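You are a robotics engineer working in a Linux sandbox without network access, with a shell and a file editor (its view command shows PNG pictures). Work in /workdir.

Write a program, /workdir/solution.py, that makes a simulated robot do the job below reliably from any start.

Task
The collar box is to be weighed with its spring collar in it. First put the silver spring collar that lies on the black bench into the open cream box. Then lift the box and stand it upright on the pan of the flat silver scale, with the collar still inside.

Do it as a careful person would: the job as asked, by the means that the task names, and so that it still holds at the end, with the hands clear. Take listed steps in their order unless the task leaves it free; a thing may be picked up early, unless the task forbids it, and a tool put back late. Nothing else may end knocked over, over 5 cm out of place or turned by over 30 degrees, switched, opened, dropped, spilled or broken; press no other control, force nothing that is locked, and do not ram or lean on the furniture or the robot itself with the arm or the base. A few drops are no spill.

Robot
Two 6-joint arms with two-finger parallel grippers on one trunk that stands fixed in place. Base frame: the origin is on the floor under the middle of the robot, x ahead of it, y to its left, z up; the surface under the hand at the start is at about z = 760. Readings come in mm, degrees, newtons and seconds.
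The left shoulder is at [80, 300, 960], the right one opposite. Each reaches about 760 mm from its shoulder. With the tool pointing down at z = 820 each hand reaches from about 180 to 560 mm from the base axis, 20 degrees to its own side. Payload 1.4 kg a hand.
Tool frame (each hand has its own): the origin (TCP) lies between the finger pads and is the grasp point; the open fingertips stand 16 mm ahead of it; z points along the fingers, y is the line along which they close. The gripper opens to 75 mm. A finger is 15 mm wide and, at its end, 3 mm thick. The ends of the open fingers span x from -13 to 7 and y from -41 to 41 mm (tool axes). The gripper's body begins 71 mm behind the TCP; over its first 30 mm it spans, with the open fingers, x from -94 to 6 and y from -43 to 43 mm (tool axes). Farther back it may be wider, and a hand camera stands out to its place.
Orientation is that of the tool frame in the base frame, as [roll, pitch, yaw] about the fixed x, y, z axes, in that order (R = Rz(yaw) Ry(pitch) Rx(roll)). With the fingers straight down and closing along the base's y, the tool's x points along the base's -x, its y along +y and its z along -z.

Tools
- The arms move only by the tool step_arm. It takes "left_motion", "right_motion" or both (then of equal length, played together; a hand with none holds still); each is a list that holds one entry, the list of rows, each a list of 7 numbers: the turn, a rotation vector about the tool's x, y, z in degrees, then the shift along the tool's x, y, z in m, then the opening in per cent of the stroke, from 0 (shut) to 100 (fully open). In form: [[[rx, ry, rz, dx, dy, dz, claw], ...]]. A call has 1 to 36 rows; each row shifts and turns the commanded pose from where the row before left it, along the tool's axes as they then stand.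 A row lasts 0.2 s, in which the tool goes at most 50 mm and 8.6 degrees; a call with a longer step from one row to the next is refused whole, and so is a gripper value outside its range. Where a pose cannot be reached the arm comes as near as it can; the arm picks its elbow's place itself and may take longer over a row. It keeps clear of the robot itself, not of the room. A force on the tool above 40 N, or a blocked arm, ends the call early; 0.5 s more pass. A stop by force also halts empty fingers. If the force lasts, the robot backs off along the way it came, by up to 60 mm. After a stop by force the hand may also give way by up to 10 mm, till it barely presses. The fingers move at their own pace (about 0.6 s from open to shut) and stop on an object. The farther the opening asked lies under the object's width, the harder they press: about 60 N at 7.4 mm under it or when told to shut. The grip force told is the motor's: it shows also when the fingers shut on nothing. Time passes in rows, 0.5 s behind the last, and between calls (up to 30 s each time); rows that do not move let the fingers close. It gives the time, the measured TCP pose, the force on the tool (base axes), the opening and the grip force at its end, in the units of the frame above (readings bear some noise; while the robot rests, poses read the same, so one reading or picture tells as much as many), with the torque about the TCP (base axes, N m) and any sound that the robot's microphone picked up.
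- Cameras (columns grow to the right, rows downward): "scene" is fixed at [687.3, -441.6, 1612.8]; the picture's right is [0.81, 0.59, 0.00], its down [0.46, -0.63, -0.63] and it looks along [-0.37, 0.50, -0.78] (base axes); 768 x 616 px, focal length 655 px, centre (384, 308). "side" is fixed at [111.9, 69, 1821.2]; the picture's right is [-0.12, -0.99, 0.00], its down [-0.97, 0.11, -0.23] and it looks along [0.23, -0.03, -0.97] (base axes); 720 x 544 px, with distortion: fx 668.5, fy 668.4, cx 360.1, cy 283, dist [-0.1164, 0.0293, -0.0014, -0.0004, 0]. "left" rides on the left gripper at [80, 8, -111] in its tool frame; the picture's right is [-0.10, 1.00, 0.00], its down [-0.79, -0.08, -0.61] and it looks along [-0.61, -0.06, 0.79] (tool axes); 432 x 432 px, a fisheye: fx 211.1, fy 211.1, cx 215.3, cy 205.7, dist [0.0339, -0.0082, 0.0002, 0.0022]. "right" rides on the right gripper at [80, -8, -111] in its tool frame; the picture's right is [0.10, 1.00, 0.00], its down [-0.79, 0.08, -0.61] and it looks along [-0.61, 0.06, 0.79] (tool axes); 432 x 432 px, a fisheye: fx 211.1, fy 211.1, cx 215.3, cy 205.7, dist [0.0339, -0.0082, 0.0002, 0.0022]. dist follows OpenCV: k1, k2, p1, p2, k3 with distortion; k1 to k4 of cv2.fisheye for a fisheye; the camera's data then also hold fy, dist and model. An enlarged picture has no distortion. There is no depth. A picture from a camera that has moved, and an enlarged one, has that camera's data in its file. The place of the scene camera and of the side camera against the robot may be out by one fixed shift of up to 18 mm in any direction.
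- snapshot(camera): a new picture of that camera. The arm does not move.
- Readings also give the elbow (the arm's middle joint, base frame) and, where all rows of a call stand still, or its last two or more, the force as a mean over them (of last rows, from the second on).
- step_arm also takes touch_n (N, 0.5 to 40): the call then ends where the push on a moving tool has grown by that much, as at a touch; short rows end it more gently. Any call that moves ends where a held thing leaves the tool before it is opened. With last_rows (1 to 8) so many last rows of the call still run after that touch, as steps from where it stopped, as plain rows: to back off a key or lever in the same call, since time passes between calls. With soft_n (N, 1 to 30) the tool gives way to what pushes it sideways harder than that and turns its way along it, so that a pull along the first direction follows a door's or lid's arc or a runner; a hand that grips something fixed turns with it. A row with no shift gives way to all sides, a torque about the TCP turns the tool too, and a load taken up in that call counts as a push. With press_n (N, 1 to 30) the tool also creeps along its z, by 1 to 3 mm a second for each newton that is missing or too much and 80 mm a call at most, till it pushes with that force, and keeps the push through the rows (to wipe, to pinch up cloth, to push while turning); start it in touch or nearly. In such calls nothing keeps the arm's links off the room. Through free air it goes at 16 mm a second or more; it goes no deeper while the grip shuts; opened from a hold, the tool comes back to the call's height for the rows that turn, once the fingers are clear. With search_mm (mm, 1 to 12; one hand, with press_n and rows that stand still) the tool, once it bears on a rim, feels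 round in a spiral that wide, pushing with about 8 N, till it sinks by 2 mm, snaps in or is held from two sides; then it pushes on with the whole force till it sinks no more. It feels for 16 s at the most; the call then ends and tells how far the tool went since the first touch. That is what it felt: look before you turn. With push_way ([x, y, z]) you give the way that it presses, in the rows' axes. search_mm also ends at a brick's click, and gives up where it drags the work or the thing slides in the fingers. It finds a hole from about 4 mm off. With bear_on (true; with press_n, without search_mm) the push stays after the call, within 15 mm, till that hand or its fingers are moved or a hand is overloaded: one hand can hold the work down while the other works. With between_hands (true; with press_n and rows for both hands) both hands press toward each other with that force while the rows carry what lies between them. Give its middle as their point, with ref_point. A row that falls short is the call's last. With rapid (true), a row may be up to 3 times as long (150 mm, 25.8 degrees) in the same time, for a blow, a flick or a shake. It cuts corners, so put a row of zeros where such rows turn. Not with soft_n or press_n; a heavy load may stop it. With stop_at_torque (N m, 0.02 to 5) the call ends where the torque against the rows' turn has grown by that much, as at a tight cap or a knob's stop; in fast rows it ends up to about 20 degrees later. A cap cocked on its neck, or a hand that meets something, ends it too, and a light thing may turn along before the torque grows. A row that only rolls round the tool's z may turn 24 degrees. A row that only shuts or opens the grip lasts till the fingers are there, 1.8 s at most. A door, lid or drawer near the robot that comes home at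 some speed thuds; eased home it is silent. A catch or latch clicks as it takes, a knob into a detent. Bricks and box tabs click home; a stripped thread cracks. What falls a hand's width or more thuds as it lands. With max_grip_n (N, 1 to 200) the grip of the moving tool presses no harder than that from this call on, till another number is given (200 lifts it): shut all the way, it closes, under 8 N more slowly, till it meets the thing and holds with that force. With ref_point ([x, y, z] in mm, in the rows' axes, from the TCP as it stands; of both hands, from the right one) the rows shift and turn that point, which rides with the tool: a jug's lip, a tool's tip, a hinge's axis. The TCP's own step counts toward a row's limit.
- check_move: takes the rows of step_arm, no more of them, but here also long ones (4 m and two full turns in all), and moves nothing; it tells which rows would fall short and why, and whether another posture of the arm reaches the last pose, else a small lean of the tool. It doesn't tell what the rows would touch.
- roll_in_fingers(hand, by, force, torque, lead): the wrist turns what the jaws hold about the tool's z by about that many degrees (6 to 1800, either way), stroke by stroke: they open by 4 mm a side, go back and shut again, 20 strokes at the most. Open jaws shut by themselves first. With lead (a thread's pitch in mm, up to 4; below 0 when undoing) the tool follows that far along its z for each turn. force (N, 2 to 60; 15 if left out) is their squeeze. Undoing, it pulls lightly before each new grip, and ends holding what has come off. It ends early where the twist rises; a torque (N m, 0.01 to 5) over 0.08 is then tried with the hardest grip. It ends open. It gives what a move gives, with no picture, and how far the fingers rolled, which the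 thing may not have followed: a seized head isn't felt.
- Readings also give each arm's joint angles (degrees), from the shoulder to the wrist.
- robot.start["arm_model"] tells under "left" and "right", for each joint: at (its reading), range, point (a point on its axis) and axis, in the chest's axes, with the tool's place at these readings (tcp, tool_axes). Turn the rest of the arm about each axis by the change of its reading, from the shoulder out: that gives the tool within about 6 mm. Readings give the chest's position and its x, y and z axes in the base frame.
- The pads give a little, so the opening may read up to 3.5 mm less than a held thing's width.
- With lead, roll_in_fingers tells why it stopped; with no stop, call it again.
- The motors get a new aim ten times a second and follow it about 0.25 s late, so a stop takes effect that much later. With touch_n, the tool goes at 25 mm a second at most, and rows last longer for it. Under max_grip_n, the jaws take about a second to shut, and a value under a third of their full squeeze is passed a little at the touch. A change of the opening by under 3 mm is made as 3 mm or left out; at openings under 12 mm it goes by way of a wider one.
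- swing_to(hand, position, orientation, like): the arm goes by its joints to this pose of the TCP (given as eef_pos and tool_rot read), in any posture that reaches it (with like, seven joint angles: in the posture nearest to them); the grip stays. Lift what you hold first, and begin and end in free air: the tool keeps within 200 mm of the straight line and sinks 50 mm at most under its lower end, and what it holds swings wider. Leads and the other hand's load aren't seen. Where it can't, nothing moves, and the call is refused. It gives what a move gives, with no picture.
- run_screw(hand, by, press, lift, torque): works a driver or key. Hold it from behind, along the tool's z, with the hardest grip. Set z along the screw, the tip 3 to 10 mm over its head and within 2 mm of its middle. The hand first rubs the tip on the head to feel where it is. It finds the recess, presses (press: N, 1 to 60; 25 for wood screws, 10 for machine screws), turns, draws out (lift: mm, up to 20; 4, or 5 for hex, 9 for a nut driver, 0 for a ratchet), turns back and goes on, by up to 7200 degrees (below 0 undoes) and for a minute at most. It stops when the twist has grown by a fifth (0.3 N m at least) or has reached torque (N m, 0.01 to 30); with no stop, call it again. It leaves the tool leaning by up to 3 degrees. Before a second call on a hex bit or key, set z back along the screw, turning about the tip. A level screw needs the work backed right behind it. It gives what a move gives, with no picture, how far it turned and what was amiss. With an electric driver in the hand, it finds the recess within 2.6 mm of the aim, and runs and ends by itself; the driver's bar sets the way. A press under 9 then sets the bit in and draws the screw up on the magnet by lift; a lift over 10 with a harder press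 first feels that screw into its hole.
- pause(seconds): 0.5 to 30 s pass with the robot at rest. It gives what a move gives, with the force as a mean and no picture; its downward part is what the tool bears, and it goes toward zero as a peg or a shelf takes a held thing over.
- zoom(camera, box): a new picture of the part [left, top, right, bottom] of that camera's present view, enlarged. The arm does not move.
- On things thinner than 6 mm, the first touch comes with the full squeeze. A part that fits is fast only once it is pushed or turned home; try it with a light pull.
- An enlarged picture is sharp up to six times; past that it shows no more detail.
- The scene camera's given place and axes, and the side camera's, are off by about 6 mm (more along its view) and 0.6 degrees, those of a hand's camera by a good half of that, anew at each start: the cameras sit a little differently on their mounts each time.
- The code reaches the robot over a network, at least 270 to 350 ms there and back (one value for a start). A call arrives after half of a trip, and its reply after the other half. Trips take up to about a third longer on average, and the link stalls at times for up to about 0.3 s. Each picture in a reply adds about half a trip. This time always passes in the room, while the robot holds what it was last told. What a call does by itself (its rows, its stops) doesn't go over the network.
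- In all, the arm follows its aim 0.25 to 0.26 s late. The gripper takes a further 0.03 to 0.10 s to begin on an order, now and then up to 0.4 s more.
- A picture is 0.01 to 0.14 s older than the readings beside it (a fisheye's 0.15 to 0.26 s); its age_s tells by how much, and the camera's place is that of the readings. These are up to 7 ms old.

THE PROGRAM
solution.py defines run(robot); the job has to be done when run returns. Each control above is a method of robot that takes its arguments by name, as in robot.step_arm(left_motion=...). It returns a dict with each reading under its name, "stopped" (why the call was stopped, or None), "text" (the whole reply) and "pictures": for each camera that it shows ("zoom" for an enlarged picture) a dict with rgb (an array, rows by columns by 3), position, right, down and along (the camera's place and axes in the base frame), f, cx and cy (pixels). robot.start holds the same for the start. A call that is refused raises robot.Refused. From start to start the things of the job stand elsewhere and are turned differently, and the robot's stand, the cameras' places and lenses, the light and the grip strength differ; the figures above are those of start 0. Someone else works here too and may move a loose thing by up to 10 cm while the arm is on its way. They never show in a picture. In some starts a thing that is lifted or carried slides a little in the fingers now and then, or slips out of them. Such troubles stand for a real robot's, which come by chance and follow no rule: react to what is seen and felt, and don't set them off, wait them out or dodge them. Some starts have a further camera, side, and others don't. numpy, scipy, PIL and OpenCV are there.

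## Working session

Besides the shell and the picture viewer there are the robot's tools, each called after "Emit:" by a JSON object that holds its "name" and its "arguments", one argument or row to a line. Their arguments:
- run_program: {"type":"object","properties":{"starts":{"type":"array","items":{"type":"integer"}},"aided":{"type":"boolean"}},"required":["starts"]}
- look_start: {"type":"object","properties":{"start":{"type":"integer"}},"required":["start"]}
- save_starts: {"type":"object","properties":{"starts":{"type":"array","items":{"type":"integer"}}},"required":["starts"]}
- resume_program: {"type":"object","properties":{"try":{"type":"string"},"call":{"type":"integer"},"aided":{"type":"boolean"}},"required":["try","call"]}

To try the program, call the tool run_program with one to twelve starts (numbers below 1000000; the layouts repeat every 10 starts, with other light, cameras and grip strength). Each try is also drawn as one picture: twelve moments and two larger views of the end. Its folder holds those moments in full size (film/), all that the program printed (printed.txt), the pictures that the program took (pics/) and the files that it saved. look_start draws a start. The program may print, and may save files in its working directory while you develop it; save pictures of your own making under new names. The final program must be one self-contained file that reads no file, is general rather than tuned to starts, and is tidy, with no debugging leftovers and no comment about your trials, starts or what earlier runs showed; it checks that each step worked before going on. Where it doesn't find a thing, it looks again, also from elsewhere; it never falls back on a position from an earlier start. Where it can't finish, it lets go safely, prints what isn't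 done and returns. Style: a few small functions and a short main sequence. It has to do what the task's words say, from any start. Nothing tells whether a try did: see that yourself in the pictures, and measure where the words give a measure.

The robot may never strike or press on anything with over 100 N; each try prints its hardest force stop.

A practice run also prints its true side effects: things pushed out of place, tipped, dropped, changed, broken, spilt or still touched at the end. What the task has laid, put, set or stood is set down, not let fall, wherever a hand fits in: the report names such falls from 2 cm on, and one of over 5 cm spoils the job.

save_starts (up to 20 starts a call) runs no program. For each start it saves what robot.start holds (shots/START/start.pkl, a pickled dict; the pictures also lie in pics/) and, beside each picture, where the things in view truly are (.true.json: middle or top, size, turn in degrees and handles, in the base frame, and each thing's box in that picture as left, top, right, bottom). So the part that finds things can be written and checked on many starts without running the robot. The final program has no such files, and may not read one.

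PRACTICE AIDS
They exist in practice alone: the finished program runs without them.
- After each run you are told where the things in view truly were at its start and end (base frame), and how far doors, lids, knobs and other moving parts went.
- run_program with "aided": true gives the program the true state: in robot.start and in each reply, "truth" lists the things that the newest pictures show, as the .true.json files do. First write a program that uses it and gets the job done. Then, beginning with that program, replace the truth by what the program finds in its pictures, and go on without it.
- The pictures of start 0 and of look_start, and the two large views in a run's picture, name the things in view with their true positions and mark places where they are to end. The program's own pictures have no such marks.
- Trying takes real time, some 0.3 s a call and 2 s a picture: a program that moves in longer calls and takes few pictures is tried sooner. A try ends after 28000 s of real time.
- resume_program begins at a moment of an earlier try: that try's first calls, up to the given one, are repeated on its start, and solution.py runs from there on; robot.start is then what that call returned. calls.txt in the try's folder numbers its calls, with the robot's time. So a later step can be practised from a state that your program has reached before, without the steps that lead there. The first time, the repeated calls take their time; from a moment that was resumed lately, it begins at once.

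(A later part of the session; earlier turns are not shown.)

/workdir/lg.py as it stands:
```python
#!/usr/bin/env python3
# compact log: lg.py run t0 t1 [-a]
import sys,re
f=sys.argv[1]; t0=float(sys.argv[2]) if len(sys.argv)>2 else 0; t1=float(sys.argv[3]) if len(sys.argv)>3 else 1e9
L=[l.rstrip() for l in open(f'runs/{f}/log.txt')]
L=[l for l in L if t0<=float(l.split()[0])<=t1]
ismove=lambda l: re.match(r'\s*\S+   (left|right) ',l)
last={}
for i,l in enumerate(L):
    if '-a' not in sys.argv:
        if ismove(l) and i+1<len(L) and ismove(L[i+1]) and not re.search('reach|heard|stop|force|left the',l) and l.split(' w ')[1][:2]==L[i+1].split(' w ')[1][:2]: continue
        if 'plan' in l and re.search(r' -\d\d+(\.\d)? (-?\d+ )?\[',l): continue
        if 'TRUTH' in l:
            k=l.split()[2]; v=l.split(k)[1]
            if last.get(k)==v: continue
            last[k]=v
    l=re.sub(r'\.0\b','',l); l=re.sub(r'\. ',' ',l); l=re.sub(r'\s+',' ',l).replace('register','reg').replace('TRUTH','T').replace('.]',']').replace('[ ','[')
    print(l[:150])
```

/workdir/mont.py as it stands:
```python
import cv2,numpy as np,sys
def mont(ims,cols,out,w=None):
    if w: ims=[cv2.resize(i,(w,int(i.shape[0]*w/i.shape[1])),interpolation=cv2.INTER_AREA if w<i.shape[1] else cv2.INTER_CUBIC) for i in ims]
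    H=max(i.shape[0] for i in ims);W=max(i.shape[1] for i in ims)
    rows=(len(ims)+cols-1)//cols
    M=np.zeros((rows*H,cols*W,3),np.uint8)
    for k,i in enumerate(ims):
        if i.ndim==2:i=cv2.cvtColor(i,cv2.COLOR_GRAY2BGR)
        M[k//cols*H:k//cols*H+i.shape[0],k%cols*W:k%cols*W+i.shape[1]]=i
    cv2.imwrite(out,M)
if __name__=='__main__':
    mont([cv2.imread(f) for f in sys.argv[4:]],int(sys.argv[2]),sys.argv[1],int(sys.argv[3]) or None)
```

```bash
cd /workdir; sed -n 420,790p dev.py
```

```text
            pose = a + share * (b - a)
            pose[:3, :3] = a[:3, :3] @ Rotation.from_rotvec(share * turn).as_matrix()
            result.append(pose)
    return np.array(result)


def leaned_into_reach(hand, pose, slack=0):
    """A pose as read, with the fingers pointed outward just as far as the arm needs to get there."""
    radial, leans = frame(*pose[:3, 3], heading(pose[:3, 3] - SHOULDER[hand])), np.arange(60)
    choices = radial @ frame(pitch=-leans) @ inv(radial) @ pose
    return choices[np.argmax(posture(hand, choices)[0].clip(max=slack) - 0.7 * leans)]


# ---------------------------------------------------------------- the robot

class Arm:
    """One arm, moved and read in true poses."""

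    def __init__(self, cell, hand):
        self.cell, self.hand = cell, hand
        self.shift, self.skew, self.mount = np.eye(4), np.eye(4), np.eye(4)
        self.aim, self.opening = self.read(), STROKE
        self.collar, self.taken_at = None, None

    def reading(self, name):
        return self.cell.readings[f"{self.hand}_{name}"]

    def read(self):
        return frame(*self.reading("eef_pos"), *self.reading("tool_rot")[::-1])

    def as_true(self, read):
        wrist = wrist_frame(self.hand, read)
        return self.shift @ wrist @ self.skew @ inv(wrist) @ read

    def as_read(self, pose):
        pose = inv(self.shift) @ pose
        wrist = wrist_frame(self.hand, pose)
        return wrist @ inv(self.skew) @ inv(wrist) @ pose

    def pose(self):
        return self.as_true(self.read())

    def slack(self, pose):
        return posture(self.hand, self.as_read(pose))[0]

    def reachable(self, pose):
        return self.as_true(leaned_into_reach(self.hand, self.as_read(pose), 12))

    def balls(self, pose, opening, collar=None):
        """Balls round the hand, the arm and the collar, if its pose in the tool frame is given."""
        parts = [placed(pose, hand_balls(opening)), placed(self.shift, posture(self.hand, self.as_read(pose))[2])]
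        return np.concatenate(parts + ([] if collar is None else [placed(pose @ collar, COLLAR_BALLS)]), -2)

    def send(self, aims):
        """Command these poses, one a row; tells whether the arm followed them to the end."""
        for first in range(0, len(aims), 36):
            chunk = aims[first:first + 36]
            changes = inv([self.aim, *chunk[:-1]]) @ chunk
            turns = Rotation.from_matrix(changes[:, :3, :3]).as_rotvec(degrees=True)
            rows = np.c_[turns, changes[:, :3, 3] / 1000, [100 * self.opening / STROKE] * len(chunk)]
            reply = self.cell.ask("step_arm", **{f"{self.hand}_motion": [rows.tolist()]})
            DBG.log(' ', self.hand, len(chunk), DBG.p(self.pose(), 1), 'F', np.round(self.reading('force')), 'w', self.reading('width'), self.reading('gripper_force'), self.cell.readings['stopped'] or '', [l[:150] for l in self.cell.readings['text'].split('\n') if 'reach' in l or 'sound' in l or 'heard' in l] or '') #DBG
            self.aim = chunk[-1]
            distance, angle = apart(self.aim, self.read())
            fell_short = "out of reach" in reply["text"] and (distance > 35 or angle > 12)
            if reply["stopped"] or fell_short:
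                DBG.log('NOTE lost', round(distance), round(angle)) #DBG
                self.aim = self.read()
                return False
        return True

    def move(self, goals, mm=25, unload=False):
        """Go through the goals. The command keeps its lead over the soft joints, unless told to unload."""
        read = self.read()
        lead = frame(*self.aim[:3, 3]) @ inv(frame(*read[:3, 3]))
        turn = inv(read) @ inv(lead) @ self.aim
        aims = [lead @ goal @ turn for goal in steps([read, *map(self.as_read, goals)], mm)[1:]]
        if unload:
            aims[-1:] = [self.as_read(goals[-1])]
        return self.send(steps([self.aim, *(leaned_into_reach(self.hand, aim) for aim in aims)], 1.3 * mm, 8)[1:])

    def settle(self, goals, mm=25, within=2.5):
        """Go through the goals, then correct what is left of the way to the last."""
        DBG.log('to', DBG.p(goals[-1], 1)) #DBG
        free = self.move(goals, mm)
        for _ in range(2):
            if free and apart(self.pose(), goals[-1])[0] > within:
                free = self.move(goals[-1:], mm)
        return free

    def travel(self, goal, within=4):
        """Go to a goal in free air, as high as it takes to clear the box."""
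        start, goal, box = self.pose(), self.reachable(goal), self.cell.things.get("box")
        twists = [posture(self.hand, self.as_read(pose))[1] for pose in (start, goal)]
        lowest = max(start[2, 3], goal[2, 3], BENCH + 80)
        for top in np.arange(lowest, max(lowest + 1, BENCH + 330), 20):
            corners = [raised(pose, top - pose[2, 3]) for pose in (start, goal)]
            if abs(twists[0] - twists[1]) > 150:
                middle = (corners[0][:3, 3] + corners[1][:3, 3]) / 2
                corners.insert(1, tool(*middle, heading(middle - SHOULDER[self.hand])))
            route = np.array([self.reachable(pose) for pose in steps([start, *corners, goal])])
            gaps = [np.inf] if box is None else box_gap(box, self.balls(route, self.opening, self.collar))
            if min(gaps) >= min(35, gaps[0] - 3, gaps[-1] - 3):
                break
        return self.settle([*route[1:-1], goal], within=within)

    def park(self):
        """Draw the arm back; swing it aside if the scene camera looks over its shoulder."""
        shoulder, camera = SHOULDER[self.hand], self.cell.robot.start["pictures"]["scene"]["position"]
        swing = 75 if camera[0] < 550 and camera[1] * shoulder[1] > 0 else 15
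        home = self.reachable(frame(*shoulder[:2], BENCH, np.sign(shoulder[1]) * swing) @ tool(240, 0, 270))
        if apart(self.pose(), home)[0] > 40:
            self.travel(home, within=30)

    def grip(self, opening):
        """Open or shut the fingers; gives the width that they reach."""
        self.opening = opening
        if opening:
            self.collar, self.taken_at = None, None
        self.send([self.aim] * 3)
        return self.reading("width")

    def holds(self):
        """Whether something is still between the fingers, given a moment to shut on it again."""
        if self.taken_at is not None and self.reading("gripper_force") < 10:
            self.grip(0)
        if self.reading("width") < 2:
            self.collar, self.taken_at = None, None
        return self.taken_at is not None

    def calibrated(self, picture, read, width, doubt):
        """This hand's picture with its true camera pose; learns the readings' error from the bench."""
        picture, error = moved(prepared(picture), read @ self.mount @ inv(read)), self.as_true(read) @ inv(read)
        mask_hand(picture, read, width)
        error = register(moved(picture, error), self.cell.reference, doubt) @ error
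        wrist = wrist_frame(self.hand, read)
        self.shift = frame(*(error @ wrist - wrist)[:3, 3])
        self.skew = inv(wrist) @ inv(self.shift) @ error @ wrist
        return moved(picture, error)

    def look(self):
        picture = self.cell.ask("snapshot", camera=self.hand)["pictures"][self.hand]
        return self.calibrated(picture, self.read(), self.reading("width"), 6)


class Cell:
    """The robot with its arms, the scene camera and the poses of the things as last seen."""

    def __init__(self, robot):
        self.robot, self.readings, self.things = robot, robot.start, {}
        DBG.rig = type('R', (), {'now': property(lambda s: self.readings)})() #DBG
        self.scene_error, self.reference = np.eye(4), None
        self.arms = [Arm(self, hand) for hand in ("right", "left")]

    def ask(self, control, **arguments):
        """Call one of the robot's controls and keep the readings that it gives."""
        reply = getattr(self.robot, control)(**arguments)
        DBG.truth(reply) if control != 'step_arm' else 0 #DBG
        self.readings = {**self.readings, **reply}
        return reply

    def scene(self, near=None, radius=0):
        """A new picture of the scene camera, enlarged round a pose if one is given."""
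        if near is None:
            picture = self.ask("snapshot", camera="scene")["pictures"]["scene"]
        else:
            size = np.array(self.reference["grey"].shape[::-1])
            half = np.minimum(radius * self.reference["f"] / norm(near[:3, 3] - self.reference["position"]), size / 2)
            middle = project(self.reference, near[:3, 3] + 40 * UP).clip(half, size - half)
            part = [int(pixel) for pixel in (*(middle - half), *(middle + half))]
            picture = self.ask("zoom", camera="scene", box=part)["pictures"]["zoom"]
        picture = moved(prepared(picture), self.scene_error)
        for arm in self.arms:
            mask_balls(picture, arm.balls(arm.pose(), arm.opening))
        return picture

    def park(self, but=None):
        for arm in self.arms:
            if arm is not but:
                arm.park()


# ---------------------------------------------------------------- finding the things

DOUBT = {"box": (6, 6, 8, 2, 3, 3), "scale": (4, 4, 2, 2, 0, 0), "collar": (4, 4, 1.5, 4, 0, 0)}


def round_about(pose, mm=130):
    return pose[:2, 3] + np.array([[-mm], [mm]])


def stayed(pose, expected):
    distance, angle = apart(pose, expected)
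    return distance < 20 and angle < 10


def calibrate(cell):
    """Park the arms; set the scene camera by the box's size, the hands' cameras by the fingers and the bench."""
    first = [(cell.robot.start["pictures"][arm.hand], arm.read(), arm.reading("width")) for arm in cell.arms]
    cell.park()
    cell.reference = cell.scene()
    box, match = best_fit(cell, cell.reference, "box", WORK_AREA, (8, 8, 15, 2, 0, 0), enlarge=True)
    if match > GOOD_MATCH:
        cell.scene_error = frame(z=BENCH - box[2, 3])
        cell.reference = moved(cell.reference, cell.scene_error)
    for arm, (picture, read, width) in zip(cell.arms, first):
        arm.mount = inv(fit(prepared(picture), "fingers", read, (3, 2.5, 4, 0, 0, 0))[0]) @ read
        arm.calibrated(picture, read, width, 22)


def unblocked(cell, picture, name):
    return picture if name == "box" or "box" not in cell.things else without_box(picture, cell.things["box"])


def best_fit(cell, picture, name, area, doubt, enlarge):
    """The pose and match of the likeliest place for a thing within an area of a picture."""
    facing, fits = cell.things.get(name, np.eye(4))[:3, 0], []
    for guess in sweep(unblocked(cell, picture, name), name, area, BENCH, heading(facing), 3):
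        view = cell.scene(guess, 240) if enlarge else picture
        fits.append(fit(unblocked(cell, view, name), name, guess, doubt))
        if fits[-1][1] > GOOD_MATCH + 0.2:
            break
    return max(fits, key=lambda found: found[1] + 0.05 * found[0][:3, 0] @ facing)


def spot(cell, picture, name, area, least=GOOD_MATCH, enlarge=False):
    """Look for a thing within an area of a picture; keeps its pose and tells whether it was there."""
    pose, match = best_fit(cell, picture, name, area, DOUBT[name], enlarge)
    if match > least:
        cell.things[name] = pose
    return match > least


def follow(cell, picture, name):
    """Correct a thing's pose if a picture clearly shows it elsewhere. Gives 1 for seen, 0 for hidden, -1 for gone."""
    known, view = cell.things[name], unblocked(cell, picture, name)
    pose, match = fit(view, name, known, DOUBT[name])
    share = in_view(view, name, pose)
    agreement = match * (0.4 + 0.6 * share) / max(share, 0.01)
    verdict = 0 if share < 0.12 else 1 if agreement > 0.55 else -1
    if match > GOOD_MATCH and apart(pose, known)[0] > 6:
        cell.things[name] = pose
    least = max(match + 0.15, 0.35 if verdict < 0 else GOOD_MATCH)
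    if (verdict < 1 or agreement < 0.75) and spot(cell, picture, name, round_about(known), least):
        DBG.log('NOTE followed', name, DBG.p(inv(known) @ cell.things[name])) #DBG
        return 1
    DBG.log('NOTE gone' if verdict < 0 else 'follow', name, verdict, '%.2f' % agreement) #DBG
    return verdict


def find(cell, name):
    """Look for a thing with the scene camera, then with the hands from several places."""
    cell.park()
    if spot(cell, cell.scene(), name, WORK_AREA, enlarge=True):
        return
    for arm in cell.arms[::1 if name == "collar" else -1]:
        side = np.sign(SHOULDER[arm.hand][1])
        for x, y in ((400, 300), (520, 300), (420, 120), (400, 430)):
            view, box = arm.reachable(tool(x, side * y, BENCH + 150)), cell.things.get("box")
            if box is None or box_gap(box, arm.balls(view, arm.opening, arm.collar)) < 40:
                view = raised(view, 110)
            arm.travel(view, within=30)
            if spot(cell, arm.look(), name, WORK_AREA, GOOD_MATCH + 0.1):
                return arm.park()
        arm.park()
    raise GiveUp(f"the {name} was not found")


def box_stayed(cell, picture):
    """Check the box with the scene camera and in a hand's picture; tells whether it stands as expected."""
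    expected = cell.things["box"]
    if follow(cell, cell.scene(expected, 300), "box") + follow(cell, picture, "box") < 0:
        find(cell, "box")
        return False
    pose, match = fit(picture, "box", cell.things["box"], (5, 5, 4, 1.5, 1, 1))
    if match > GOOD_MATCH:
        cell.things["box"] = pose
    return stayed(cell.things["box"], expected)


def collar_in_box(cell, first):
    """Look into the box for the collar, with one hand and, failing that, with the other."""
    for arm in sorted(cell.arms, key=lambda arm: arm is not first):
        box = cell.things["box"]
        view = frame(*box[:3, 3], heading(box[:3, 3] - SHOULDER[arm.hand])) @ tool(-30, 0, BOX_HEIGHT + 70)
        if arm.slack(arm.reachable(view)) < 0:
            continue
        arm.travel(view, within=30)
        picture = arm.look()
        box, _ = fit(picture, "box", box, DOUBT["box"])
        guess, = sweep(within_box(picture, box), "collar", round_about(box, 110), box[2, 3] + BOX_FLOOR)
        _, match = fit(within_box(picture, box), "collar", guess, (4, 4, 4, 4, 6, 6))
        DBG.log('NOTE in box %.2f' % match) #DBG
        arm.park()
        if match > GOOD_MATCH:
            return True
    return False


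def crowding(cell, name, pose):
    """By how many mm a thing at this pose would be nearer to the others than is handy."""
    things = {**cell.things, name: pose}
    wishes = [("box", BOX_RIM, "scale", 15), ("box", BOX_RIM, "collar", 70), ("scale", SCALE_TOP, "collar", 50)]
    return sum((wanted - outside(apply(inv(things[a]) @ things[b], EDGES[b][::3, 0]), *shape).min(-1)).clip(0)
               for a, shape, b, wanted in wishes if name in (a, b) and a in things and b in things)


def free_place(cell, name, y, yaw):
    """A pose on the bench, near y and in easy reach, at which a thing is clear of the others."""
    if "scale" not in cell.things:
        find(cell, "scale")
    ahead, aside = np.mgrid[0:150:10, -250:251:10].reshape(2, -1)
    nearest = min(apply(pose, EDGES[thing][:, 0])[:, 0].min() for thing, pose in cell.things.items())
    places = frame(max(470, nearest + 50) + ahead, y + aside, BENCH, yaw)
    return places[np.argmin(np.hypot(2 * ahead, aside) + 20 * crowding(cell, name, places))]


# ---------------------------------------------------------------- the collar

RING_WIDTH, RELEASE, LEAST_ROOM = 60, 70, -4


def collar_grip(turn, lean, roll):
    """The tool's pose in the collar's frame: astride the ring, with the fingertips just over the bench."""
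    tip = frame(np.clip(lean / 4 - 3, -12, 6), 0, 16)
    return frame(yaw=turn) @ tool(0, 0, 3.5, 0, lean, roll) @ inv(tip)


def resting(box, held, x, y, yaw, lean, roll):
    """A tool pose in the box, as low as the held collar and the fingertips allow."""
    pose = tool(x, y, 0, yaw, lean, roll)
    balls = np.concatenate([placed(pose @ held, COLLAR_BALLS), placed(pose, hand_balls(RELEASE)[:8])], -2)
    return box @ raised(pose, BOX_FLOOR - (balls[..., 2] - balls[..., 3]).min(-1))


def room(arm, box, pose, opening, held=None):
    """The mm that a pose has to spare: to the box, to the bench and to the arm's limits."""
    balls = arm.balls(pose, opening, held)
    body = balls[..., 8:len(hand_balls(0)), :]
    return np.min([box_gap(box, balls, hollow=held is not None), (body[..., 2] - body[..., 3]).min(-1) - BENCH,
                   arm.slack(pose) + 8], 0)


def drop_score(arm, box, held, *values):
    """How roomy a way of laying the collar on the box's floor is, less for one that lays it askew."""
    pose = resting(box, held, *values)
    middle = apply(inv(box) @ pose @ held, [(14, 0, 11)])[..., 0, :]
    askew, within = middle[..., 2] - 11 - BOX_FLOOR, -outside(middle, *BOX_FOOT)
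    return np.min([room(arm, box, pose, RELEASE, held), within.clip(max=25), 32 - 2 * askew], 0) - 0.2 * askew


def box_ends(arm, box):
    """The turns of the tool in the box's frame that lay the hand lengthwise in it."""
    toward = heading(box[:3, 3] - SHOULDER[arm.hand]) - heading(box[:3, 0])
    return [end for end in (0, 180) if abs(wrap(end - toward)) < 118]


def plan_pick(cell, things, for_box=True):
    """The room to spare, and the arm and grip with which the collar is best picked up and, if asked, laid in."""
    collar, box, plans = things["collar"], things["box"], []
    for arm, flip in itertools.product(cell.arms, (0, 180)):
        def score(turn, lean, roll, *drop):
            grip = collar_grip(flip + turn, lean, roll)
            margins = [room(arm, box, collar @ grip, STROKE), arm.slack(raised(collar @ grip, 70)) + 20,
                       55 - 2 * abs(turn), 30 - 4 * abs(roll), 85 - 1.5 * abs(lean - 10)]
            if for_box:
                margins.append(drop_score(arm, box, inv(grip), *drop))
            return np.min(margins, 0) - 0.03 * abs(lean - 15)

        for end in box_ends(arm, box) if norm(collar[:2, 3] - SHOULDER[arm.hand][:2]) < 800 else ():
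            values, margin = search(score, [0, 25, 0, 0, 0, end, 25, 0], [12, 15, 3, 35, 15, 10, 18, 10], 600, 14)
```

```bash
cd /workdir; sed -n 790,1112p dev.py
```

```text
            values, margin = search(score, [0, 25, 0, 0, 0, end, 25, 0], [12, 15, 3, 35, 15, 10, 18, 10], 600, 14)
            plans.append((margin, arm, collar_grip(flip + values[0], *values[1:3])))
            DBG.log('pick plan', arm.hand, flip, end, round(margin, 1), np.round(values)) #DBG
    if not plans:
        raise GiveUp("the collar is out of reach")
    return max(plans, key=lambda plan: plan[0])


def plan_drop(arm, box):
    """The room to spare, and the tool's way (in the box's frame) from over the box to where the collar lies in it."""
    values, margin = max((search(lambda *v: drop_score(arm, box, arm.collar, *v),
                                 [0, 0, end, 25, 0], [35, 15, 10, 18, 10], 500, 10) for end in box_ends(arm, box)),
                         key=lambda found: found[1])
    way = [resting(box, arm.collar, *values)]
    while box_gap(box, arm.balls(way[-1], RELEASE, arm.collar)) < 30 and len(way) < 14:
        def score(x, y, *turn):
            pose = nudged(way[-1], x, y, 25, *turn)
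            effort = 0.004 * (x * x + y * y) + 0.01 * np.square(turn).sum(0)
            return room(arm, box, pose, RELEASE, arm.collar).clip(max=30) - effort

        x, y, *turn = search(score, np.zeros(5), [6, 6, 3, 4, 4], 200, 5)[0]
        way.append(nudged(way[-1], x, y, 25, *turn))
    DBG.log('drop plan', round(margin, 1), np.round(values), np.round(room(arm, box, np.array(way), RELEASE, arm.collar))) #DBG
    return margin, inv(box) @ np.array(way[::-1])


def approach_collar(cell, arm, grip):
    """Bring the hand over the collar and look; tells whether it and the box are still as expected."""
    collar, box, arm.opening = cell.things["collar"], cell.things["box"], STROKE
    for back in (50, 35, 20, 0):
        view = raised(collar @ grip @ frame(z=-back), 80 - 0.8 * back)
        if box_gap(box, arm.balls(steps([view, raised(collar @ grip, 32)], 10), STROKE)).min() > 15:
            break
    cell.park(but=arm)
    if not arm.travel(view):
        return False
    follow(cell, cell.scene(box, 300), "box")
    seen = spot(cell, arm.look(), "collar", round_about(collar))
    return seen and stayed(cell.things["collar"], collar) and stayed(cell.things["box"], box)


def pick_collar(cell, arm, grip):
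    """Go down astride the ring, shut and lift; tells whether the collar is in the hand."""
    goal = cell.things["collar"] @ grip
    free = all(arm.settle([raised(goal, mm)], 10, 2) for mm in (32, 22)) and arm.move([goal], 6) and arm.move([goal])
    if free and arm.pose()[2, 3] < goal[2, 3] + 8 and abs(arm.grip(0) - RING_WIDTH) < 9:
        arm.collar, arm.taken_at = inv(grip), goal
    else:
        arm.grip(STROKE)
    arm.move([arm.reachable(raised(goal, 70))], 12)
    return arm.holds()


def collar_stayed(arm, picture):
    """See how the collar sits in the hand; tells whether that is as expected."""
    expected = arm.pose() @ arm.collar
    seen, match = fit(picture, "collar", expected, (4, 1.5, 4, 4, 10, 2))
    DBG.log('NOTE held', DBG.p(inv(expected) @ seen), '%.2f' % match) #DBG
    if match > GOOD_MATCH:
        arm.collar = inv(arm.pose()) @ seen
    return stayed(arm.pose() @ arm.collar, expected)


def lower_collar(arm, way):
    """Take the collar down into the box, open if it has got to the floor, and draw the hand out."""
    for part, within in zip(np.array_split(way, 3), (3, 3, 2)):
        if not (arm.settle(part, 12, within) and arm.holds()):
            break
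    if arm.holds() and arm.pose()[2, 3] < way[-1][2, 3] + 15:
        arm.grip(RELEASE)
    arm.move([pose for pose in way[::-1] if pose[2, 3] > arm.pose()[2, 3] + 10] or way[:1], 12)


def deliver_collar(cell, arm):
    """Carry the collar to the box and lay it in, or put it back if that cannot be done. The hand ends empty."""
    collar_stayed(arm, arm.look())
    for _ in range(5):
        if not arm.holds():
            return
        margin, way = plan_drop(arm, cell.things["box"])
        if margin < LEAST_ROOM:
            break
        if arm.travel(cell.things["box"] @ way[0]):
            picture = arm.look()
            if arm.holds() and all([collar_stayed(arm, picture), box_stayed(cell, picture)]):
                lower_collar(arm, cell.things["box"] @ way)
    if arm.holds():
        put_down(arm, arm.taken_at)


def bring_collar_nearer(cell, helps):
    """Lay the collar where the hand has more freedom to take it, if that helps; tells whether it was worth a try."""
    collar = cell.things["collar"]
    margin, arm, grip = plan_pick(cell, cell.things, for_box=False)
    place = free_place(cell, "collar", 0.85 * SHOULDER[arm.hand][1], heading(collar[:3, 0]))
    margin = min(margin, room(arm, cell.things["box"], place @ grip, STROKE))
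    if margin < 0 or apart(place, collar)[0] < 50 or not helps(collar=place):
        return False
    if approach_collar(cell, arm, grip) and pick_collar(cell, arm, grip):
        put_down(arm, place @ grip)
    return True


def put_collar_in_box(cell):
    """Pick the collar up and lay it in, until it is seen inside the box."""
    def helps(**change):
        return plan_pick(cell, {**cell.things, **change})[0] > margin - 2

    for attempt in range(10):
        find(cell, "box")
        find(cell, "collar")
        margin, arm, grip = plan_pick(cell, cell.things)
        awkward = margin < 8 - attempt or attempt == 5
        if awkward and (bring_box_nearer(cell, helps) or bring_collar_nearer(cell, helps)):
            continue
        if margin < LEAST_ROOM:
            raise GiveUp("the hand has no room to take the collar into the box")
        if approach_collar(cell, arm, grip) and pick_collar(cell, arm, grip):
            deliver_collar(cell, arm)
            if collar_in_box(cell, arm):
                del cell.things["collar"]
                return
    raise GiveUp("the collar could not be put into the box")


# ---------------------------------------------------------------- the box

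CARRY_HEIGHT, GRIP_DEPTH, BOX_OPENING = 58, 28, 50


def box_grip(wall, flip, along, lean):
    """The tool's pose in the box's frame when it pinches a long wall."""
    return frame(yaw=wall) @ frame(along, 91, BOX_HEIGHT - GRIP_DEPTH, roll=-5) @ tool(yaw=flip, lean=lean)


def aloft(box):
    """The box's pose, level and at the height at which it is carried."""
    return frame(*box[:2, 3], BENCH + CARRY_HEIGHT, heading(box[:3, 0]))


def plan_carry(cell, base, cost, stretch):
    """The slack in reach, and the best arm, grip and goal (in the frame of base) for moving the box.

    cost judges the goals; the first grasp may lie out of easy reach by stretch mm.
    """
    start, yaw, plans = aloft(cell.things["box"]), heading((inv(base) @ cell.things["box"])[:3, 0]), []
    for arm, wall, flip in itertools.product(cell.arms, (0, 180), (0, 180)):
        def slack(along, lean, x, y, turn):
            grip, goal = box_grip(wall, flip, along, lean), base @ frame(x, y, CARRY_HEIGHT, yaw + turn)
            halfway = nudged(start, *(goal[..., :3, 3] - start[:3, 3]).T / 2, turn / 2)
            camera = box_gap(np.eye(4), placed(grip, hand_balls(40)[8:]))
            return np.min([arm.slack(start @ grip) + stretch, arm.slack(halfway @ grip) + stretch / 2,
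                           arm.slack(goal @ grip), 3 * camera - 10], 0)

        def score(along, lean, x, y, turn):
            strain = arm.slack(start @ box_grip(wall, flip, along, lean)).clip(max=15)
            return (2 * slack(along, lean, x, y, turn).clip(max=18) + 0.3 * strain - 0.006 * along ** 2
                    - 0.03 * abs(lean - 20) - 0.05 * abs(turn) - cost(frame(x, y, 0, yaw + turn)))

        values, merit = search(score, [0, 20, 15, 0, 0], [25, 20, 25, 25, 50], 500, 12)
        DBG.log('carry plan', arm.hand, wall, flip, round(merit), round(float(slack(*values))), np.round(values)) if merit > -150 else 0 #DBG
        goal = frame(*values[2:4], 0, yaw + values[4])
        plans.append((merit, slack(*values), arm, box_grip(wall, flip, *values[:2]), goal))
    return max(plans, key=lambda plan: plan[0])[1:]


def let_go(arm, opening):
    arm.grip(opening)
    arm.move([arm.reachable(raised(arm.pose(), mm)) for mm in (GRIP_DEPTH + 25, GRIP_DEPTH + 60)], 12)


def button_gap(box):
    """The mm between the tare button and the foot of a box whose pose is given in the scale's frame."""
    return outside(apply(inv(box), [TARE_BUTTON])[..., 0, :], *BOX_FOOT) - 9


def next_stop(cell, arm, grip, stop, place):
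    """The carried box's pose one leg nearer to a place: round the tare button, as far as the arm reaches."""
    scale = cell.things["scale"]
    stops = scale @ frame(x=np.arange(0, 80, 4)) @ inv(scale) @ steps([stop, aloft(place)], 75, 30)[1]
    slack, gaps = arm.slack(stops @ grip), button_gap(inv(scale) @ stops).clip(max=15)
    return stops[np.where(slack >= min(12, slack[0]), gaps, -np.inf).argmax()]


def watch_box(cell, arm, grip):
    """See where the carried box hangs; gives the picture and the grip as it is now."""
    expected = arm.pose() @ inv(grip)
    picture = cell.scene(expected, 330)
    seen, match = fit(picture, "box", expected, (5, 5, 7, 2, 3, 3))
    if match < GOOD_MATCH:
        seen, match = fit(picture, "box", expected, (12, 12, 15, 5, 8, 8))
    cell.things["box"] = seen if match > GOOD_MATCH else expected
    return picture, inv(cell.things["box"]) @ arm.pose()


def lower_box(cell, arm, grip):
    """Lower the box straight down onto whatever is under it."""
    pose = arm.pose()
    over_scale = outside(apply(inv(cell.things["scale"]), [pose[:3, 3]])[0], *SCALE_TOP) < 15
    arm.move([raised(pose, BENCH + over_scale * SCALE_HEIGHT + grip[2, 3] - pose[2, 3])], 5, unload=True)


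def carry_box(cell, arm, planned, destination):
    """Carry the box to destination(picture), or back if that gives None. With a poor hold it is set down early."""
    origin, grip, lost = cell.things["box"], planned, False
    stops = [aloft(origin)]
    for _ in range(14):
        free = arm.settle([stop @ grip for stop in stops[-2:]], 10, within=6)
        if not arm.holds():
            return
        picture, grip = watch_box(cell, arm, grip)
        DBG.log('grip', DBG.p(grip, 1)) #DBG
        place = None if lost else destination(picture)
        if place is None:
            place, lost = origin, True
        if stayed(stops[-1], aloft(place)):
            if arm.settle([raised(place, 10) @ grip], 8, within=3):
                arm.move([raised(place, -3) @ grip], 5, unload=True)
                return
            break
        firm = free and grip[2, 3] < BOX_HEIGHT - 7
        handy = len(stops) == 1 or (tilt(grip @ inv(planned)) < 10 and arm.slack(aloft(place) @ grip) > -15)
        if not (firm and handy) and button_gap(inv(cell.things["scale"]) @ cell.things["box"]) > 5:
            DBG.log('NOTE early', free, DBG.p(grip, 1), round(tilt(grip @ inv(planned)))) #DBG
            break
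        stops.append(next_stop(cell, arm, grip, stops[-1], place))
    lower_box(cell, arm, grip)


def move_box(cell, arm, grip, destination):
    """Pinch the box's wall, carry it if it is in the hand, and let go."""
    cell.park(but=arm)
    arm.opening = BOX_OPENING
    if not (arm.travel(raised(cell.things["box"] @ grip, GRIP_DEPTH + 50)) and box_stayed(cell, arm.look())):
        return
    goal = cell.things["box"] @ grip
    if arm.settle([arm.reachable(raised(goal, mm)) for mm in (GRIP_DEPTH + 25, 0)], 12) and 4 < arm.grip(0) < 20:
        arm.taken_at = arm.pose()
        carry_box(cell, arm, grip, destination)
    let_go(arm, BOX_OPENING)


def bring_box_nearer(cell, helps=lambda box: True):
    """Stand the box where both arms reach it well, if that helps; tells whether it was worth a try."""
    def cost(goal):
        askew = abs(wrap(2 * heading(goal[..., :3, 0]))) / 2
        away, inward = norm(goal[..., :2, 3], axis=-1), (-goal[..., 0, 3]).clip(0)
        return 0.15 * away + 0.3 * askew + 3 * inward + 3 * crowding(cell, "box", place @ goal)

    place = free_place(cell, "box", 0, 10)
    slack, arm, grip, goal = plan_carry(cell, place, cost, 90)
    distance, angle = apart(place @ goal, cell.things["box"])
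    feasible = slack > -10 and crowding(cell, "box", place @ goal) < 15
    if not (feasible and (distance > 35 or angle > 20) and helps(box=place @ goal)):
        return False
    move_box(cell, arm, grip, lambda picture: place @ goal)
    return True


def off_pan(box):
    """How badly a box pose in the scale's frame misses the pan's middle or crowds the tare button."""
    return 0.02 * np.square(box[..., :2, 3] - PAN_MIDDLE[:2]).sum(-1) + 3 * (20 - button_gap(box)).clip(0)


def box_on_scale(cell):
    box = inv(cell.things["scale"]) @ cell.things["box"]
    DBG.log('on scale?', DBG.p(box), 'button', round(button_gap(box))) #DBG
    centred = norm(box[:2, 3] - PAN_MIDDLE[:2]) < 40
    return centred and tilt(box) < 3.5 and box[2, 3] > SCALE_HEIGHT / 2 and button_gap(box) > 0


def stand_box_on_scale(cell):
    """Carry the box to the pan, until it is seen to stand there with the arms parked."""
    def destination(picture):
        if follow(cell, picture, "scale") + follow(cell, arm.look(), "scale") >= 0:
            return cell.things["scale"] @ raised(on_pan, SCALE_HEIGHT)
        return None

    for _ in range(12):
        find(cell, "box")
        if "scale" not in cell.things or follow(cell, cell.scene(cell.things["scale"], 300), "scale") < 0:
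            find(cell, "scale")
        if box_on_scale(cell):
            return
        slack, arm, grip, on_pan = plan_carry(cell, cell.things["scale"], off_pan, 25)
        if slack < 8 and bring_box_nearer(cell):
            continue
        if slack < -15:
            raise GiveUp("no arm can carry the box to the scale")
        move_box(cell, arm, grip, destination)
    raise GiveUp("the box could not be stood on the scale")


# ---------------------------------------------------------------- the job

def put_down(arm, pose):
    """Bring what the hand holds to this pose of the hand and let go of it."""
    arm.travel(raised(pose, CARRY_HEIGHT))
    arm.look()
    arm.settle([pose], 8)
    let_go(arm, BOX_OPENING if arm.collar is None else STROKE)


def clear_away(cell):
    """Put back whatever is still held and park the arms."""
    for arm in cell.arms:
        if arm.holds():
            put_down(arm, arm.taken_at)
    cell.park()


def run(robot):
    cell = Cell(robot)
    left_to_do = ["putting the collar into the box", "standing the box on the scale"]
    try:
        calibrate(cell)
        put_collar_in_box(cell)
        left_to_do.pop(0)
        stand_box_on_scale(cell)
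    except (GiveUp, robot.Refused) as trouble:
        print(f"Not done: {' and '.join(left_to_do)} ({trouble})")
        clear_away(cell)
    DBG.log('end') #DBG
```

```bash
cd /workdir; ls runs/017_start20 | head -30; python3 mont.py v/a.png 2 700 runs/017_start20/fit05_collar.jpg runs/017_start20/fit09_collar.jpg
```

```text
calls.txt
film
film.png
fit01.pkl
fit01_box.jpg
fit02.pkl
fit02_fingers.jpg
fit03.pkl
fit03_fingers.jpg
fit04.pkl
fit04_box.jpg
fit05.pkl
fit05_collar.jpg
fit06.pkl
fit06_collar.jpg
fit07.pkl
fit07_collar.jpg
fit08.pkl
fit08_box.jpg
fit09.pkl
fit09_collar.jpg
fit10.pkl
fit100.pkl
fit100_scale.jpg
fit101.pkl
fit101_scale.jpg
fit102.pkl
fit102_scale.jpg
fit103.pkl
fit103_scale.jpg
```

View /workdir/v/a.png

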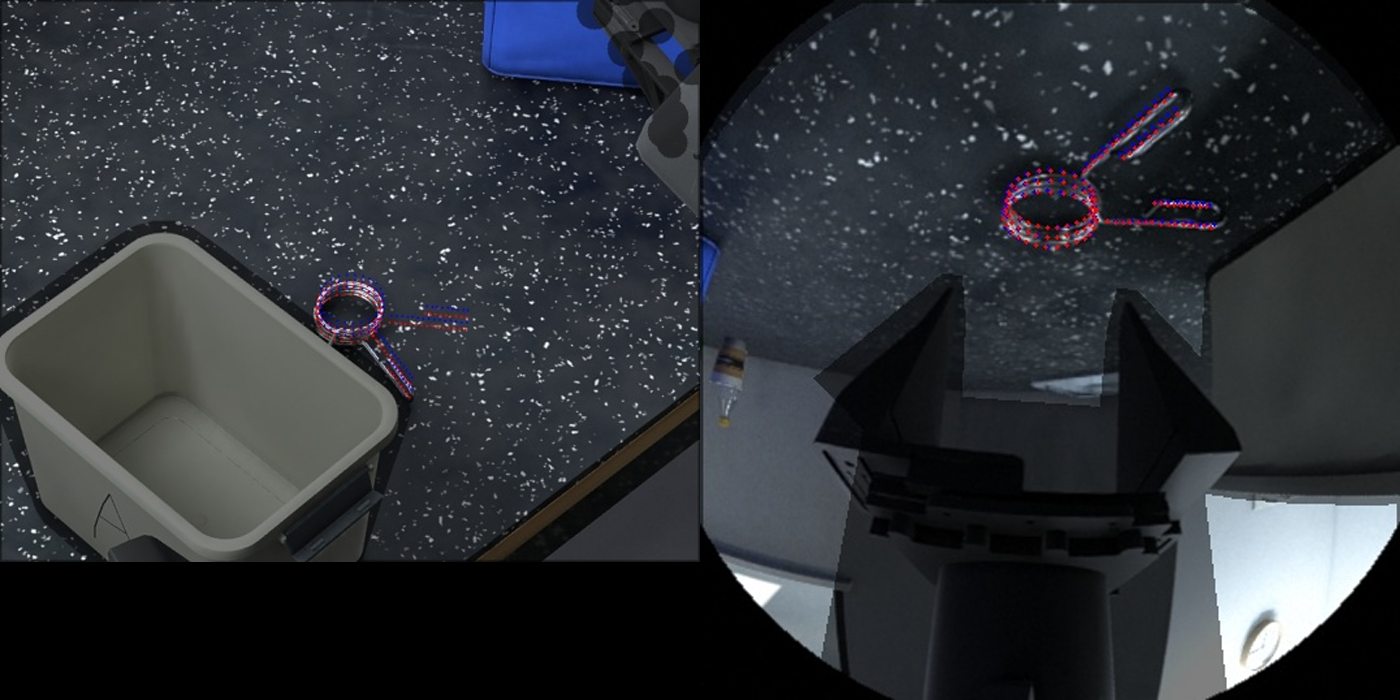

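```bash
cd /workdir; ./lg.py 017_start288 0 400 | cut -c1-150 | grep -n -v "pick plan" | sed -n '1,14p;40,130p'
```

```text
1: 0 to [122 -532 1030 | -75 5 0]
2: 5.2 right 22 [125 -532 1029 | -74.2 4.8 -0.1] F [2 -4 3] w 75 0
3: 5.2 to [292 362 1030 | 15 5 0]
4: 8.5 left 12 [291 361 1031 | 14.9 4.8 0.3] F [5 0 3] w 75 0.1
5: 8.5 T collar [450, -442, 771] -127 0 759
6: 8.5 T box [422, -238, 848] -173 0 760
7: 8.5 fit 1 box [428 -244 760 | 6 0 0] -> [423 -246 766 | 6.7 0 0] 0.89 zoom vis 1.00
8: 8.5 fit 2 fingers [197 -618 881 | 179.9 0 179.6] -> [199 -620 883 | 179.9 0 179.6] 0.39 hand vis 1.00
9: 8.5 reg [10.5 -3.9 -3.1 2.3 0.7 3.3] 72 70
10: 8.5 fit 3 fingers [398 299 886 | 179.5 0.3 179.9] -> [400 297 885 | 179.5 0.3 179.9] 0.60 hand vis 1.00
11: 8.5 reg [2.2 -4.8 2.7 -0.9 1.6 -1.2] 351 351
12: 8.5 fit 4 box [424 -248 760 | 6 0 0] -> [422 -246 760 | 6.8 0.1 0.1] 0.90 zoom vis 1.00
13: 8.5 fit 5 collar [468 -415 760 | -130.2 0 0] -> [465 -416 760 | -127.1 0 0] 0.77 zoom vis 1.00
16: 8.5 to [446 -451 857 | 56.3 40.3 3]
42: 49.1 follow box 1 0.84
43: 49.1 fit 13 box [422 -246 760 | 6.8 0.1 0.1] -> [426 -243 762 | 6.1 0.8 0.2] 0.58 hand vis 0.62
44: 49.1 fit 14 box [432 -248 760 | 6.8 0 0] -> [427 -243 763 | 6.7 1.5 -0.1] 0.56 hand vis 0.62
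45: 49.1 fit 15 box [464 -244 760 | 3.8 0 0] -> [435 -242 758 | 3.9 4 1.3] 0.55 hand vis 0.65
46: 49.1 fit 16 box [496 -240 760 | 3.8 0 0] -> [463 -237 752 | 1.7 7.8 3.6] 0.44 hand vis 0.77
47: 49.1 follow box 1 0.73
48: 49.1 fit 17 box [422 -246 760 | 6.8 0.1 0.1] -> [425 -243 762 | 6.1 0.6 0.1] 0.58 hand vis 0.61
49: 49.1 to [479 -232 939 | 7.7 29.7 3.8]
50: 54.9 right 10 [478 -232 942 | 7.6 29.9 3.9] F [1 1 1] w 60.1 56.4
51: 54.9 to [482 -234 864 | 3.6 32.2 4.1]
52: 57.5 right 9 [482 -234 863 | 3.4 32.1 4.5] F [1 -0 1] w 59.8 56.2
53: 57.5 to [482 -235 789 | 3.9 34.1 2.7]
54: 60.2 right 9 [483 -237 789 | 4 33.9 2.6] F [0 -0 3] w 59.8 55.6
55: 68.2 right 27 [482 -231 1010 | 7.8 29.7 3.6] F [2 0 0] w 69.9 0
56: 68.2 to [396 -248 1008 | 8.9 1 -0.1]
57: 70.5 right 7 [394 -249 1012 | 8.7 1.8 -0.2] F [-7 -2 -4] w 69.9 0.1
58: 70.5 T collar [451, -243, 774] -177 0 763
59: 70.5 reg [-0.3 -2.7 0.8 0.2 -0.3 0.3] 168 165
60: 70.5 fit 18 box [425 -243 762 | 6.1 0.6 0.1] -> [423 -245 762 | 6.7 -0.3 -0.2] 0.63 hand vis 0.67
61: 70.5 fit 19 collar [483 -243 765 | 177.1 0 0] -> [485 -236 763 | -176.1 -1.1 -10.9] 0.73 hand vis 1.00
62: 70.5 NOTE in box 0.73
63: 70.5 to [121 -532 1030 | -75 2 -0.3]
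64: 77.5 right 21 [121 -530 1028 | -74.9 1.6 -0.9] F [-0 4 -3] w 69.9 0
65: 77.5 fit 20 box [424 -248 760 | 6.1 0 0] -> [422 -246 760 | 6.7 0.1 0.1] 0.90 zoom vis 1.00
66: 77.5 fit 21 scale [427 -5 760 | -1.3 0 0] -> [430 -8 757 | -0.1 0 0] 0.75 zoom vis 0.63
67: 77.5 on scale? [-7 -237 4 | 6.9 0.1 0.1] button 103
68: 77.5 carry plan right 0 0 36 50 [0 20 19 -0 85]
69: 77.5 carry plan right 180 180 38 50 [0 20 19 1 -43]
70: 77.5 carry plan left 0 0 30 18 [-15 41 19 1 -45]
71: 77.5 to [433 -337 987 | 4.9 19.8 5.3]
72: 87.2 right 19 [434 -339 989 | 4.4 19.8 5.2] F [4 -2 2] w 49.9 0.1
73: 87.2 reg [-0.1 -0.1 -0 -0.4 0 0.5] 216 213
74: 87.2 fit 22 box [422 -246 760 | 6.7 0.1 0.1] -> [421 -247 764 | 6.7 0.3 0.2] 0.56 zoom vis 0.48
75: 87.2 follow box 1 0.80
76: 87.2 fit 23 box [422 -246 760 | 6.7 0.1 0.1] -> [427 -242 760 | 6.9 0.9 0.9] 0.67 hand vis 0.73
77: 87.2 follow box 1 0.77
78: 87.2 fit 24 box [422 -246 760 | 6.7 0.1 0.1] -> [424 -244 762 | 6.8 0.4 0.5] 0.66 hand vis 0.69
79: 87.2 to [435 -336 910 | 4.8 19.5 5.7]
80: 92.7 right 1 [435 -337 909 | 5.1 19.7 5.5] F [-1 1 3] w 49.9 0
81: 94.6 right 3 [435 -335 909 | 4.4 19.7 6.4] F [-1 -1 2] w 8.8 57.2
82: 94.6 to [434 -335 967 | 5 19.9 5.3]
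83: 96.7 right 6 [429 -340 947 | 5.7 16.6 4.2] F [-1 -1 -6] w 8.5 56.8
84: 98.2 right 3 [434 -336 968 | 5.2 19.6 4.6] F [-3 1 -6] w 11.8 57
85: 98.2 T collar [453, -254, 790] -158 16 764
86: 98.2 T box [420, -265, 869] -173 16 757
87: 98.2 fit 25 box [423 -248 818 | 6.8 0.3 -0.6] -> [440 -259 818 | 9.6 -8.9 -4.5] 0.30 zoom vis 0.46
88: 98.2 fit 26 box [423 -248 818 | 6.8 0.3 -0.6] -> [421 -299 794 | 7.2 0.1 -13.4] 0.49 zoom vis 0.41
89: 98.2 grip [8 -78 160 | -6.7 18.7 18.8]
90: 98.2 fit 27 scale [430 -8 757 | -0.1 0 0] -> [430 -7 756 | -0.1 0 0] 0.49 zoom vis 0.29
91: 98.2 follow scale 1 0.97
92: 98.2 T collar [453, -254, 791] -158 16 765
93: 98.2 T box [420, -265, 870] -173 16 757
94: 98.2 reg [-0.2 -0.7 -0.9 0.1 0.2 -0.1] 185 183
95: 98.2 fit 28 scale [430 -8 757 | -0.1 0 0] -> [430 -8 757 | -0.1 0 0] 0.00 hand vis 0.00
96: 98.2 fit 29 scale [498 120 760 | -30.8 0 0] -> [500 120 760 | -31.1 0 0] 0.06 hand vis 0.21
97: 98.2 fit 30 scale [477 93 760 | -36.1 0 0] -> [478 94 761 | -36.4 0 0] 0.04 hand vis 0.11
98: 98.2 fit 31 scale [411 93 760 | 22.5 0 0] -> [412 93 760 | 22.4 0 0] 0.05 hand vis 0.10
99: 98.2 follow scale 0 0.00
100: 98.2 to [433 -264 978 | -10.8 18.7 18.8]
101:103.7 right 9 [431 -266 977 | -11 18.8 17] F [2 -1 -3] w 11.5 57.2
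102:103.7 T collar [472, -150, 824] -171 2 811
103:103.7 T box [435, -172, 899] 174 2 805
104:103.7 fit 32 box [429 -192 815 | -4.8 0.1 -1.7] -> [434 -187 816 | -5.8 -0.5 -2.2] 0.56 zoom vis 0.42
105:103.7 grip [7 -86 158 | -5.9 18 19.3]
106:103.7 fit 33 scale [430 -8 757 | -0.1 0 0] -> [429 -7 757 | -0.4 0 0] 0.05 zoom vis 0.02
107:103.7 fit 34 scale [300 -138 760 | -1.5 0 0] -> [303 -141 760 | -4 0 0] 0.16 zoom vis 0.50
108:103.7 fit 35 scale [327 90 760 | -6.8 0 0] -> [327 91 760 | -6.8 0 0] 0.15 zoom vis 0.45
109:103.7 fit 36 scale [441 102 760 | -6.8 0 0] -> [438 105 761 | -8.2 0 0] 0.07 zoom vis 0.62
110:103.7 follow scale 0 0.82
111:103.7 reg [-0.4 0.2 -0.9 -0.3 -0.1 -0 ] 234 233
112:103.7 fit 37 scale [430 -8 757 | -0.1 0 0] -> [430 -8 757 | -0.1 0 0] 0.00 hand vis 0.00
113:103.7 fit 38 scale [468 54 760 | 1.2 0 0] -> [468 54 760 | 1.2 0 0] 0.00 hand vis 0.00
114:103.7 fit 39 scale [300 -138 760 | 1.2 0 0] -> [300 -138 760 | 1.2 0 0] 0.00 hand vis 0.00
115:103.7 fit 40 scale [336 -138 760 | 1.2 0 0] -> [336 -138 760 | 1.2 0 0] 0.00 hand vis 0.00
116:103.7 follow scale 0 0.00
117:103.7 NOTE early True [7 -86 158 | -5.9 18 19.3] 13
118:110.6 right 15 [431 -274 921 | -11.3 19.8 15.1] F [4 -1 5] w 10.9 56.7
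119:114.8 right 8 [431 -270 999 | -11.3 18.3 16.4] F [-0 1 -2] w 49.9 0.1
120:114.8 to [122 -532 1030 | -75 2 -0.2]
121:119.5 right 19 [123 -530 1035 | -74.8 2.9 0.3] F [0 5 -4] w 49.9 0
122:119.5 T collar [471, -152, 774] -171 0 763
123:119.5 T box [434, -177, 848] 174 0 760
124:119.5 fit 41 box [436 -184 760 | -5.8 0 0] -> [433 -185 762 | -5.9 0.4 0.1] 0.90 zoom vis 1.00
125:119.5 fit 42 scale [430 -8 757 | -0.1 0 0] -> [430 -8 756 | -0 0 0] 0.57 zoom vis 0.38
126:119.5 follow scale 1 0.94
127:119.5 on scale? [3 -177 5 | -5.7 0.4 0.1] button 25
128:119.5 carry plan right 0 0 36 50 [0 20 19 0 98]
129:119.5 carry plan right 180 180 39 50 [0 20 19 1 -31]
130:119.5 carry plan left 0 0 38 18 [-6 32 19 1 -31]
131:119.5 to [425 -276 988 | -7.7 19.5 5.3]
132:129.8 right 30 [423 -276 989 | -7.9 18.6 4.8] F [5 -0 2] w 49.9 0.1
```

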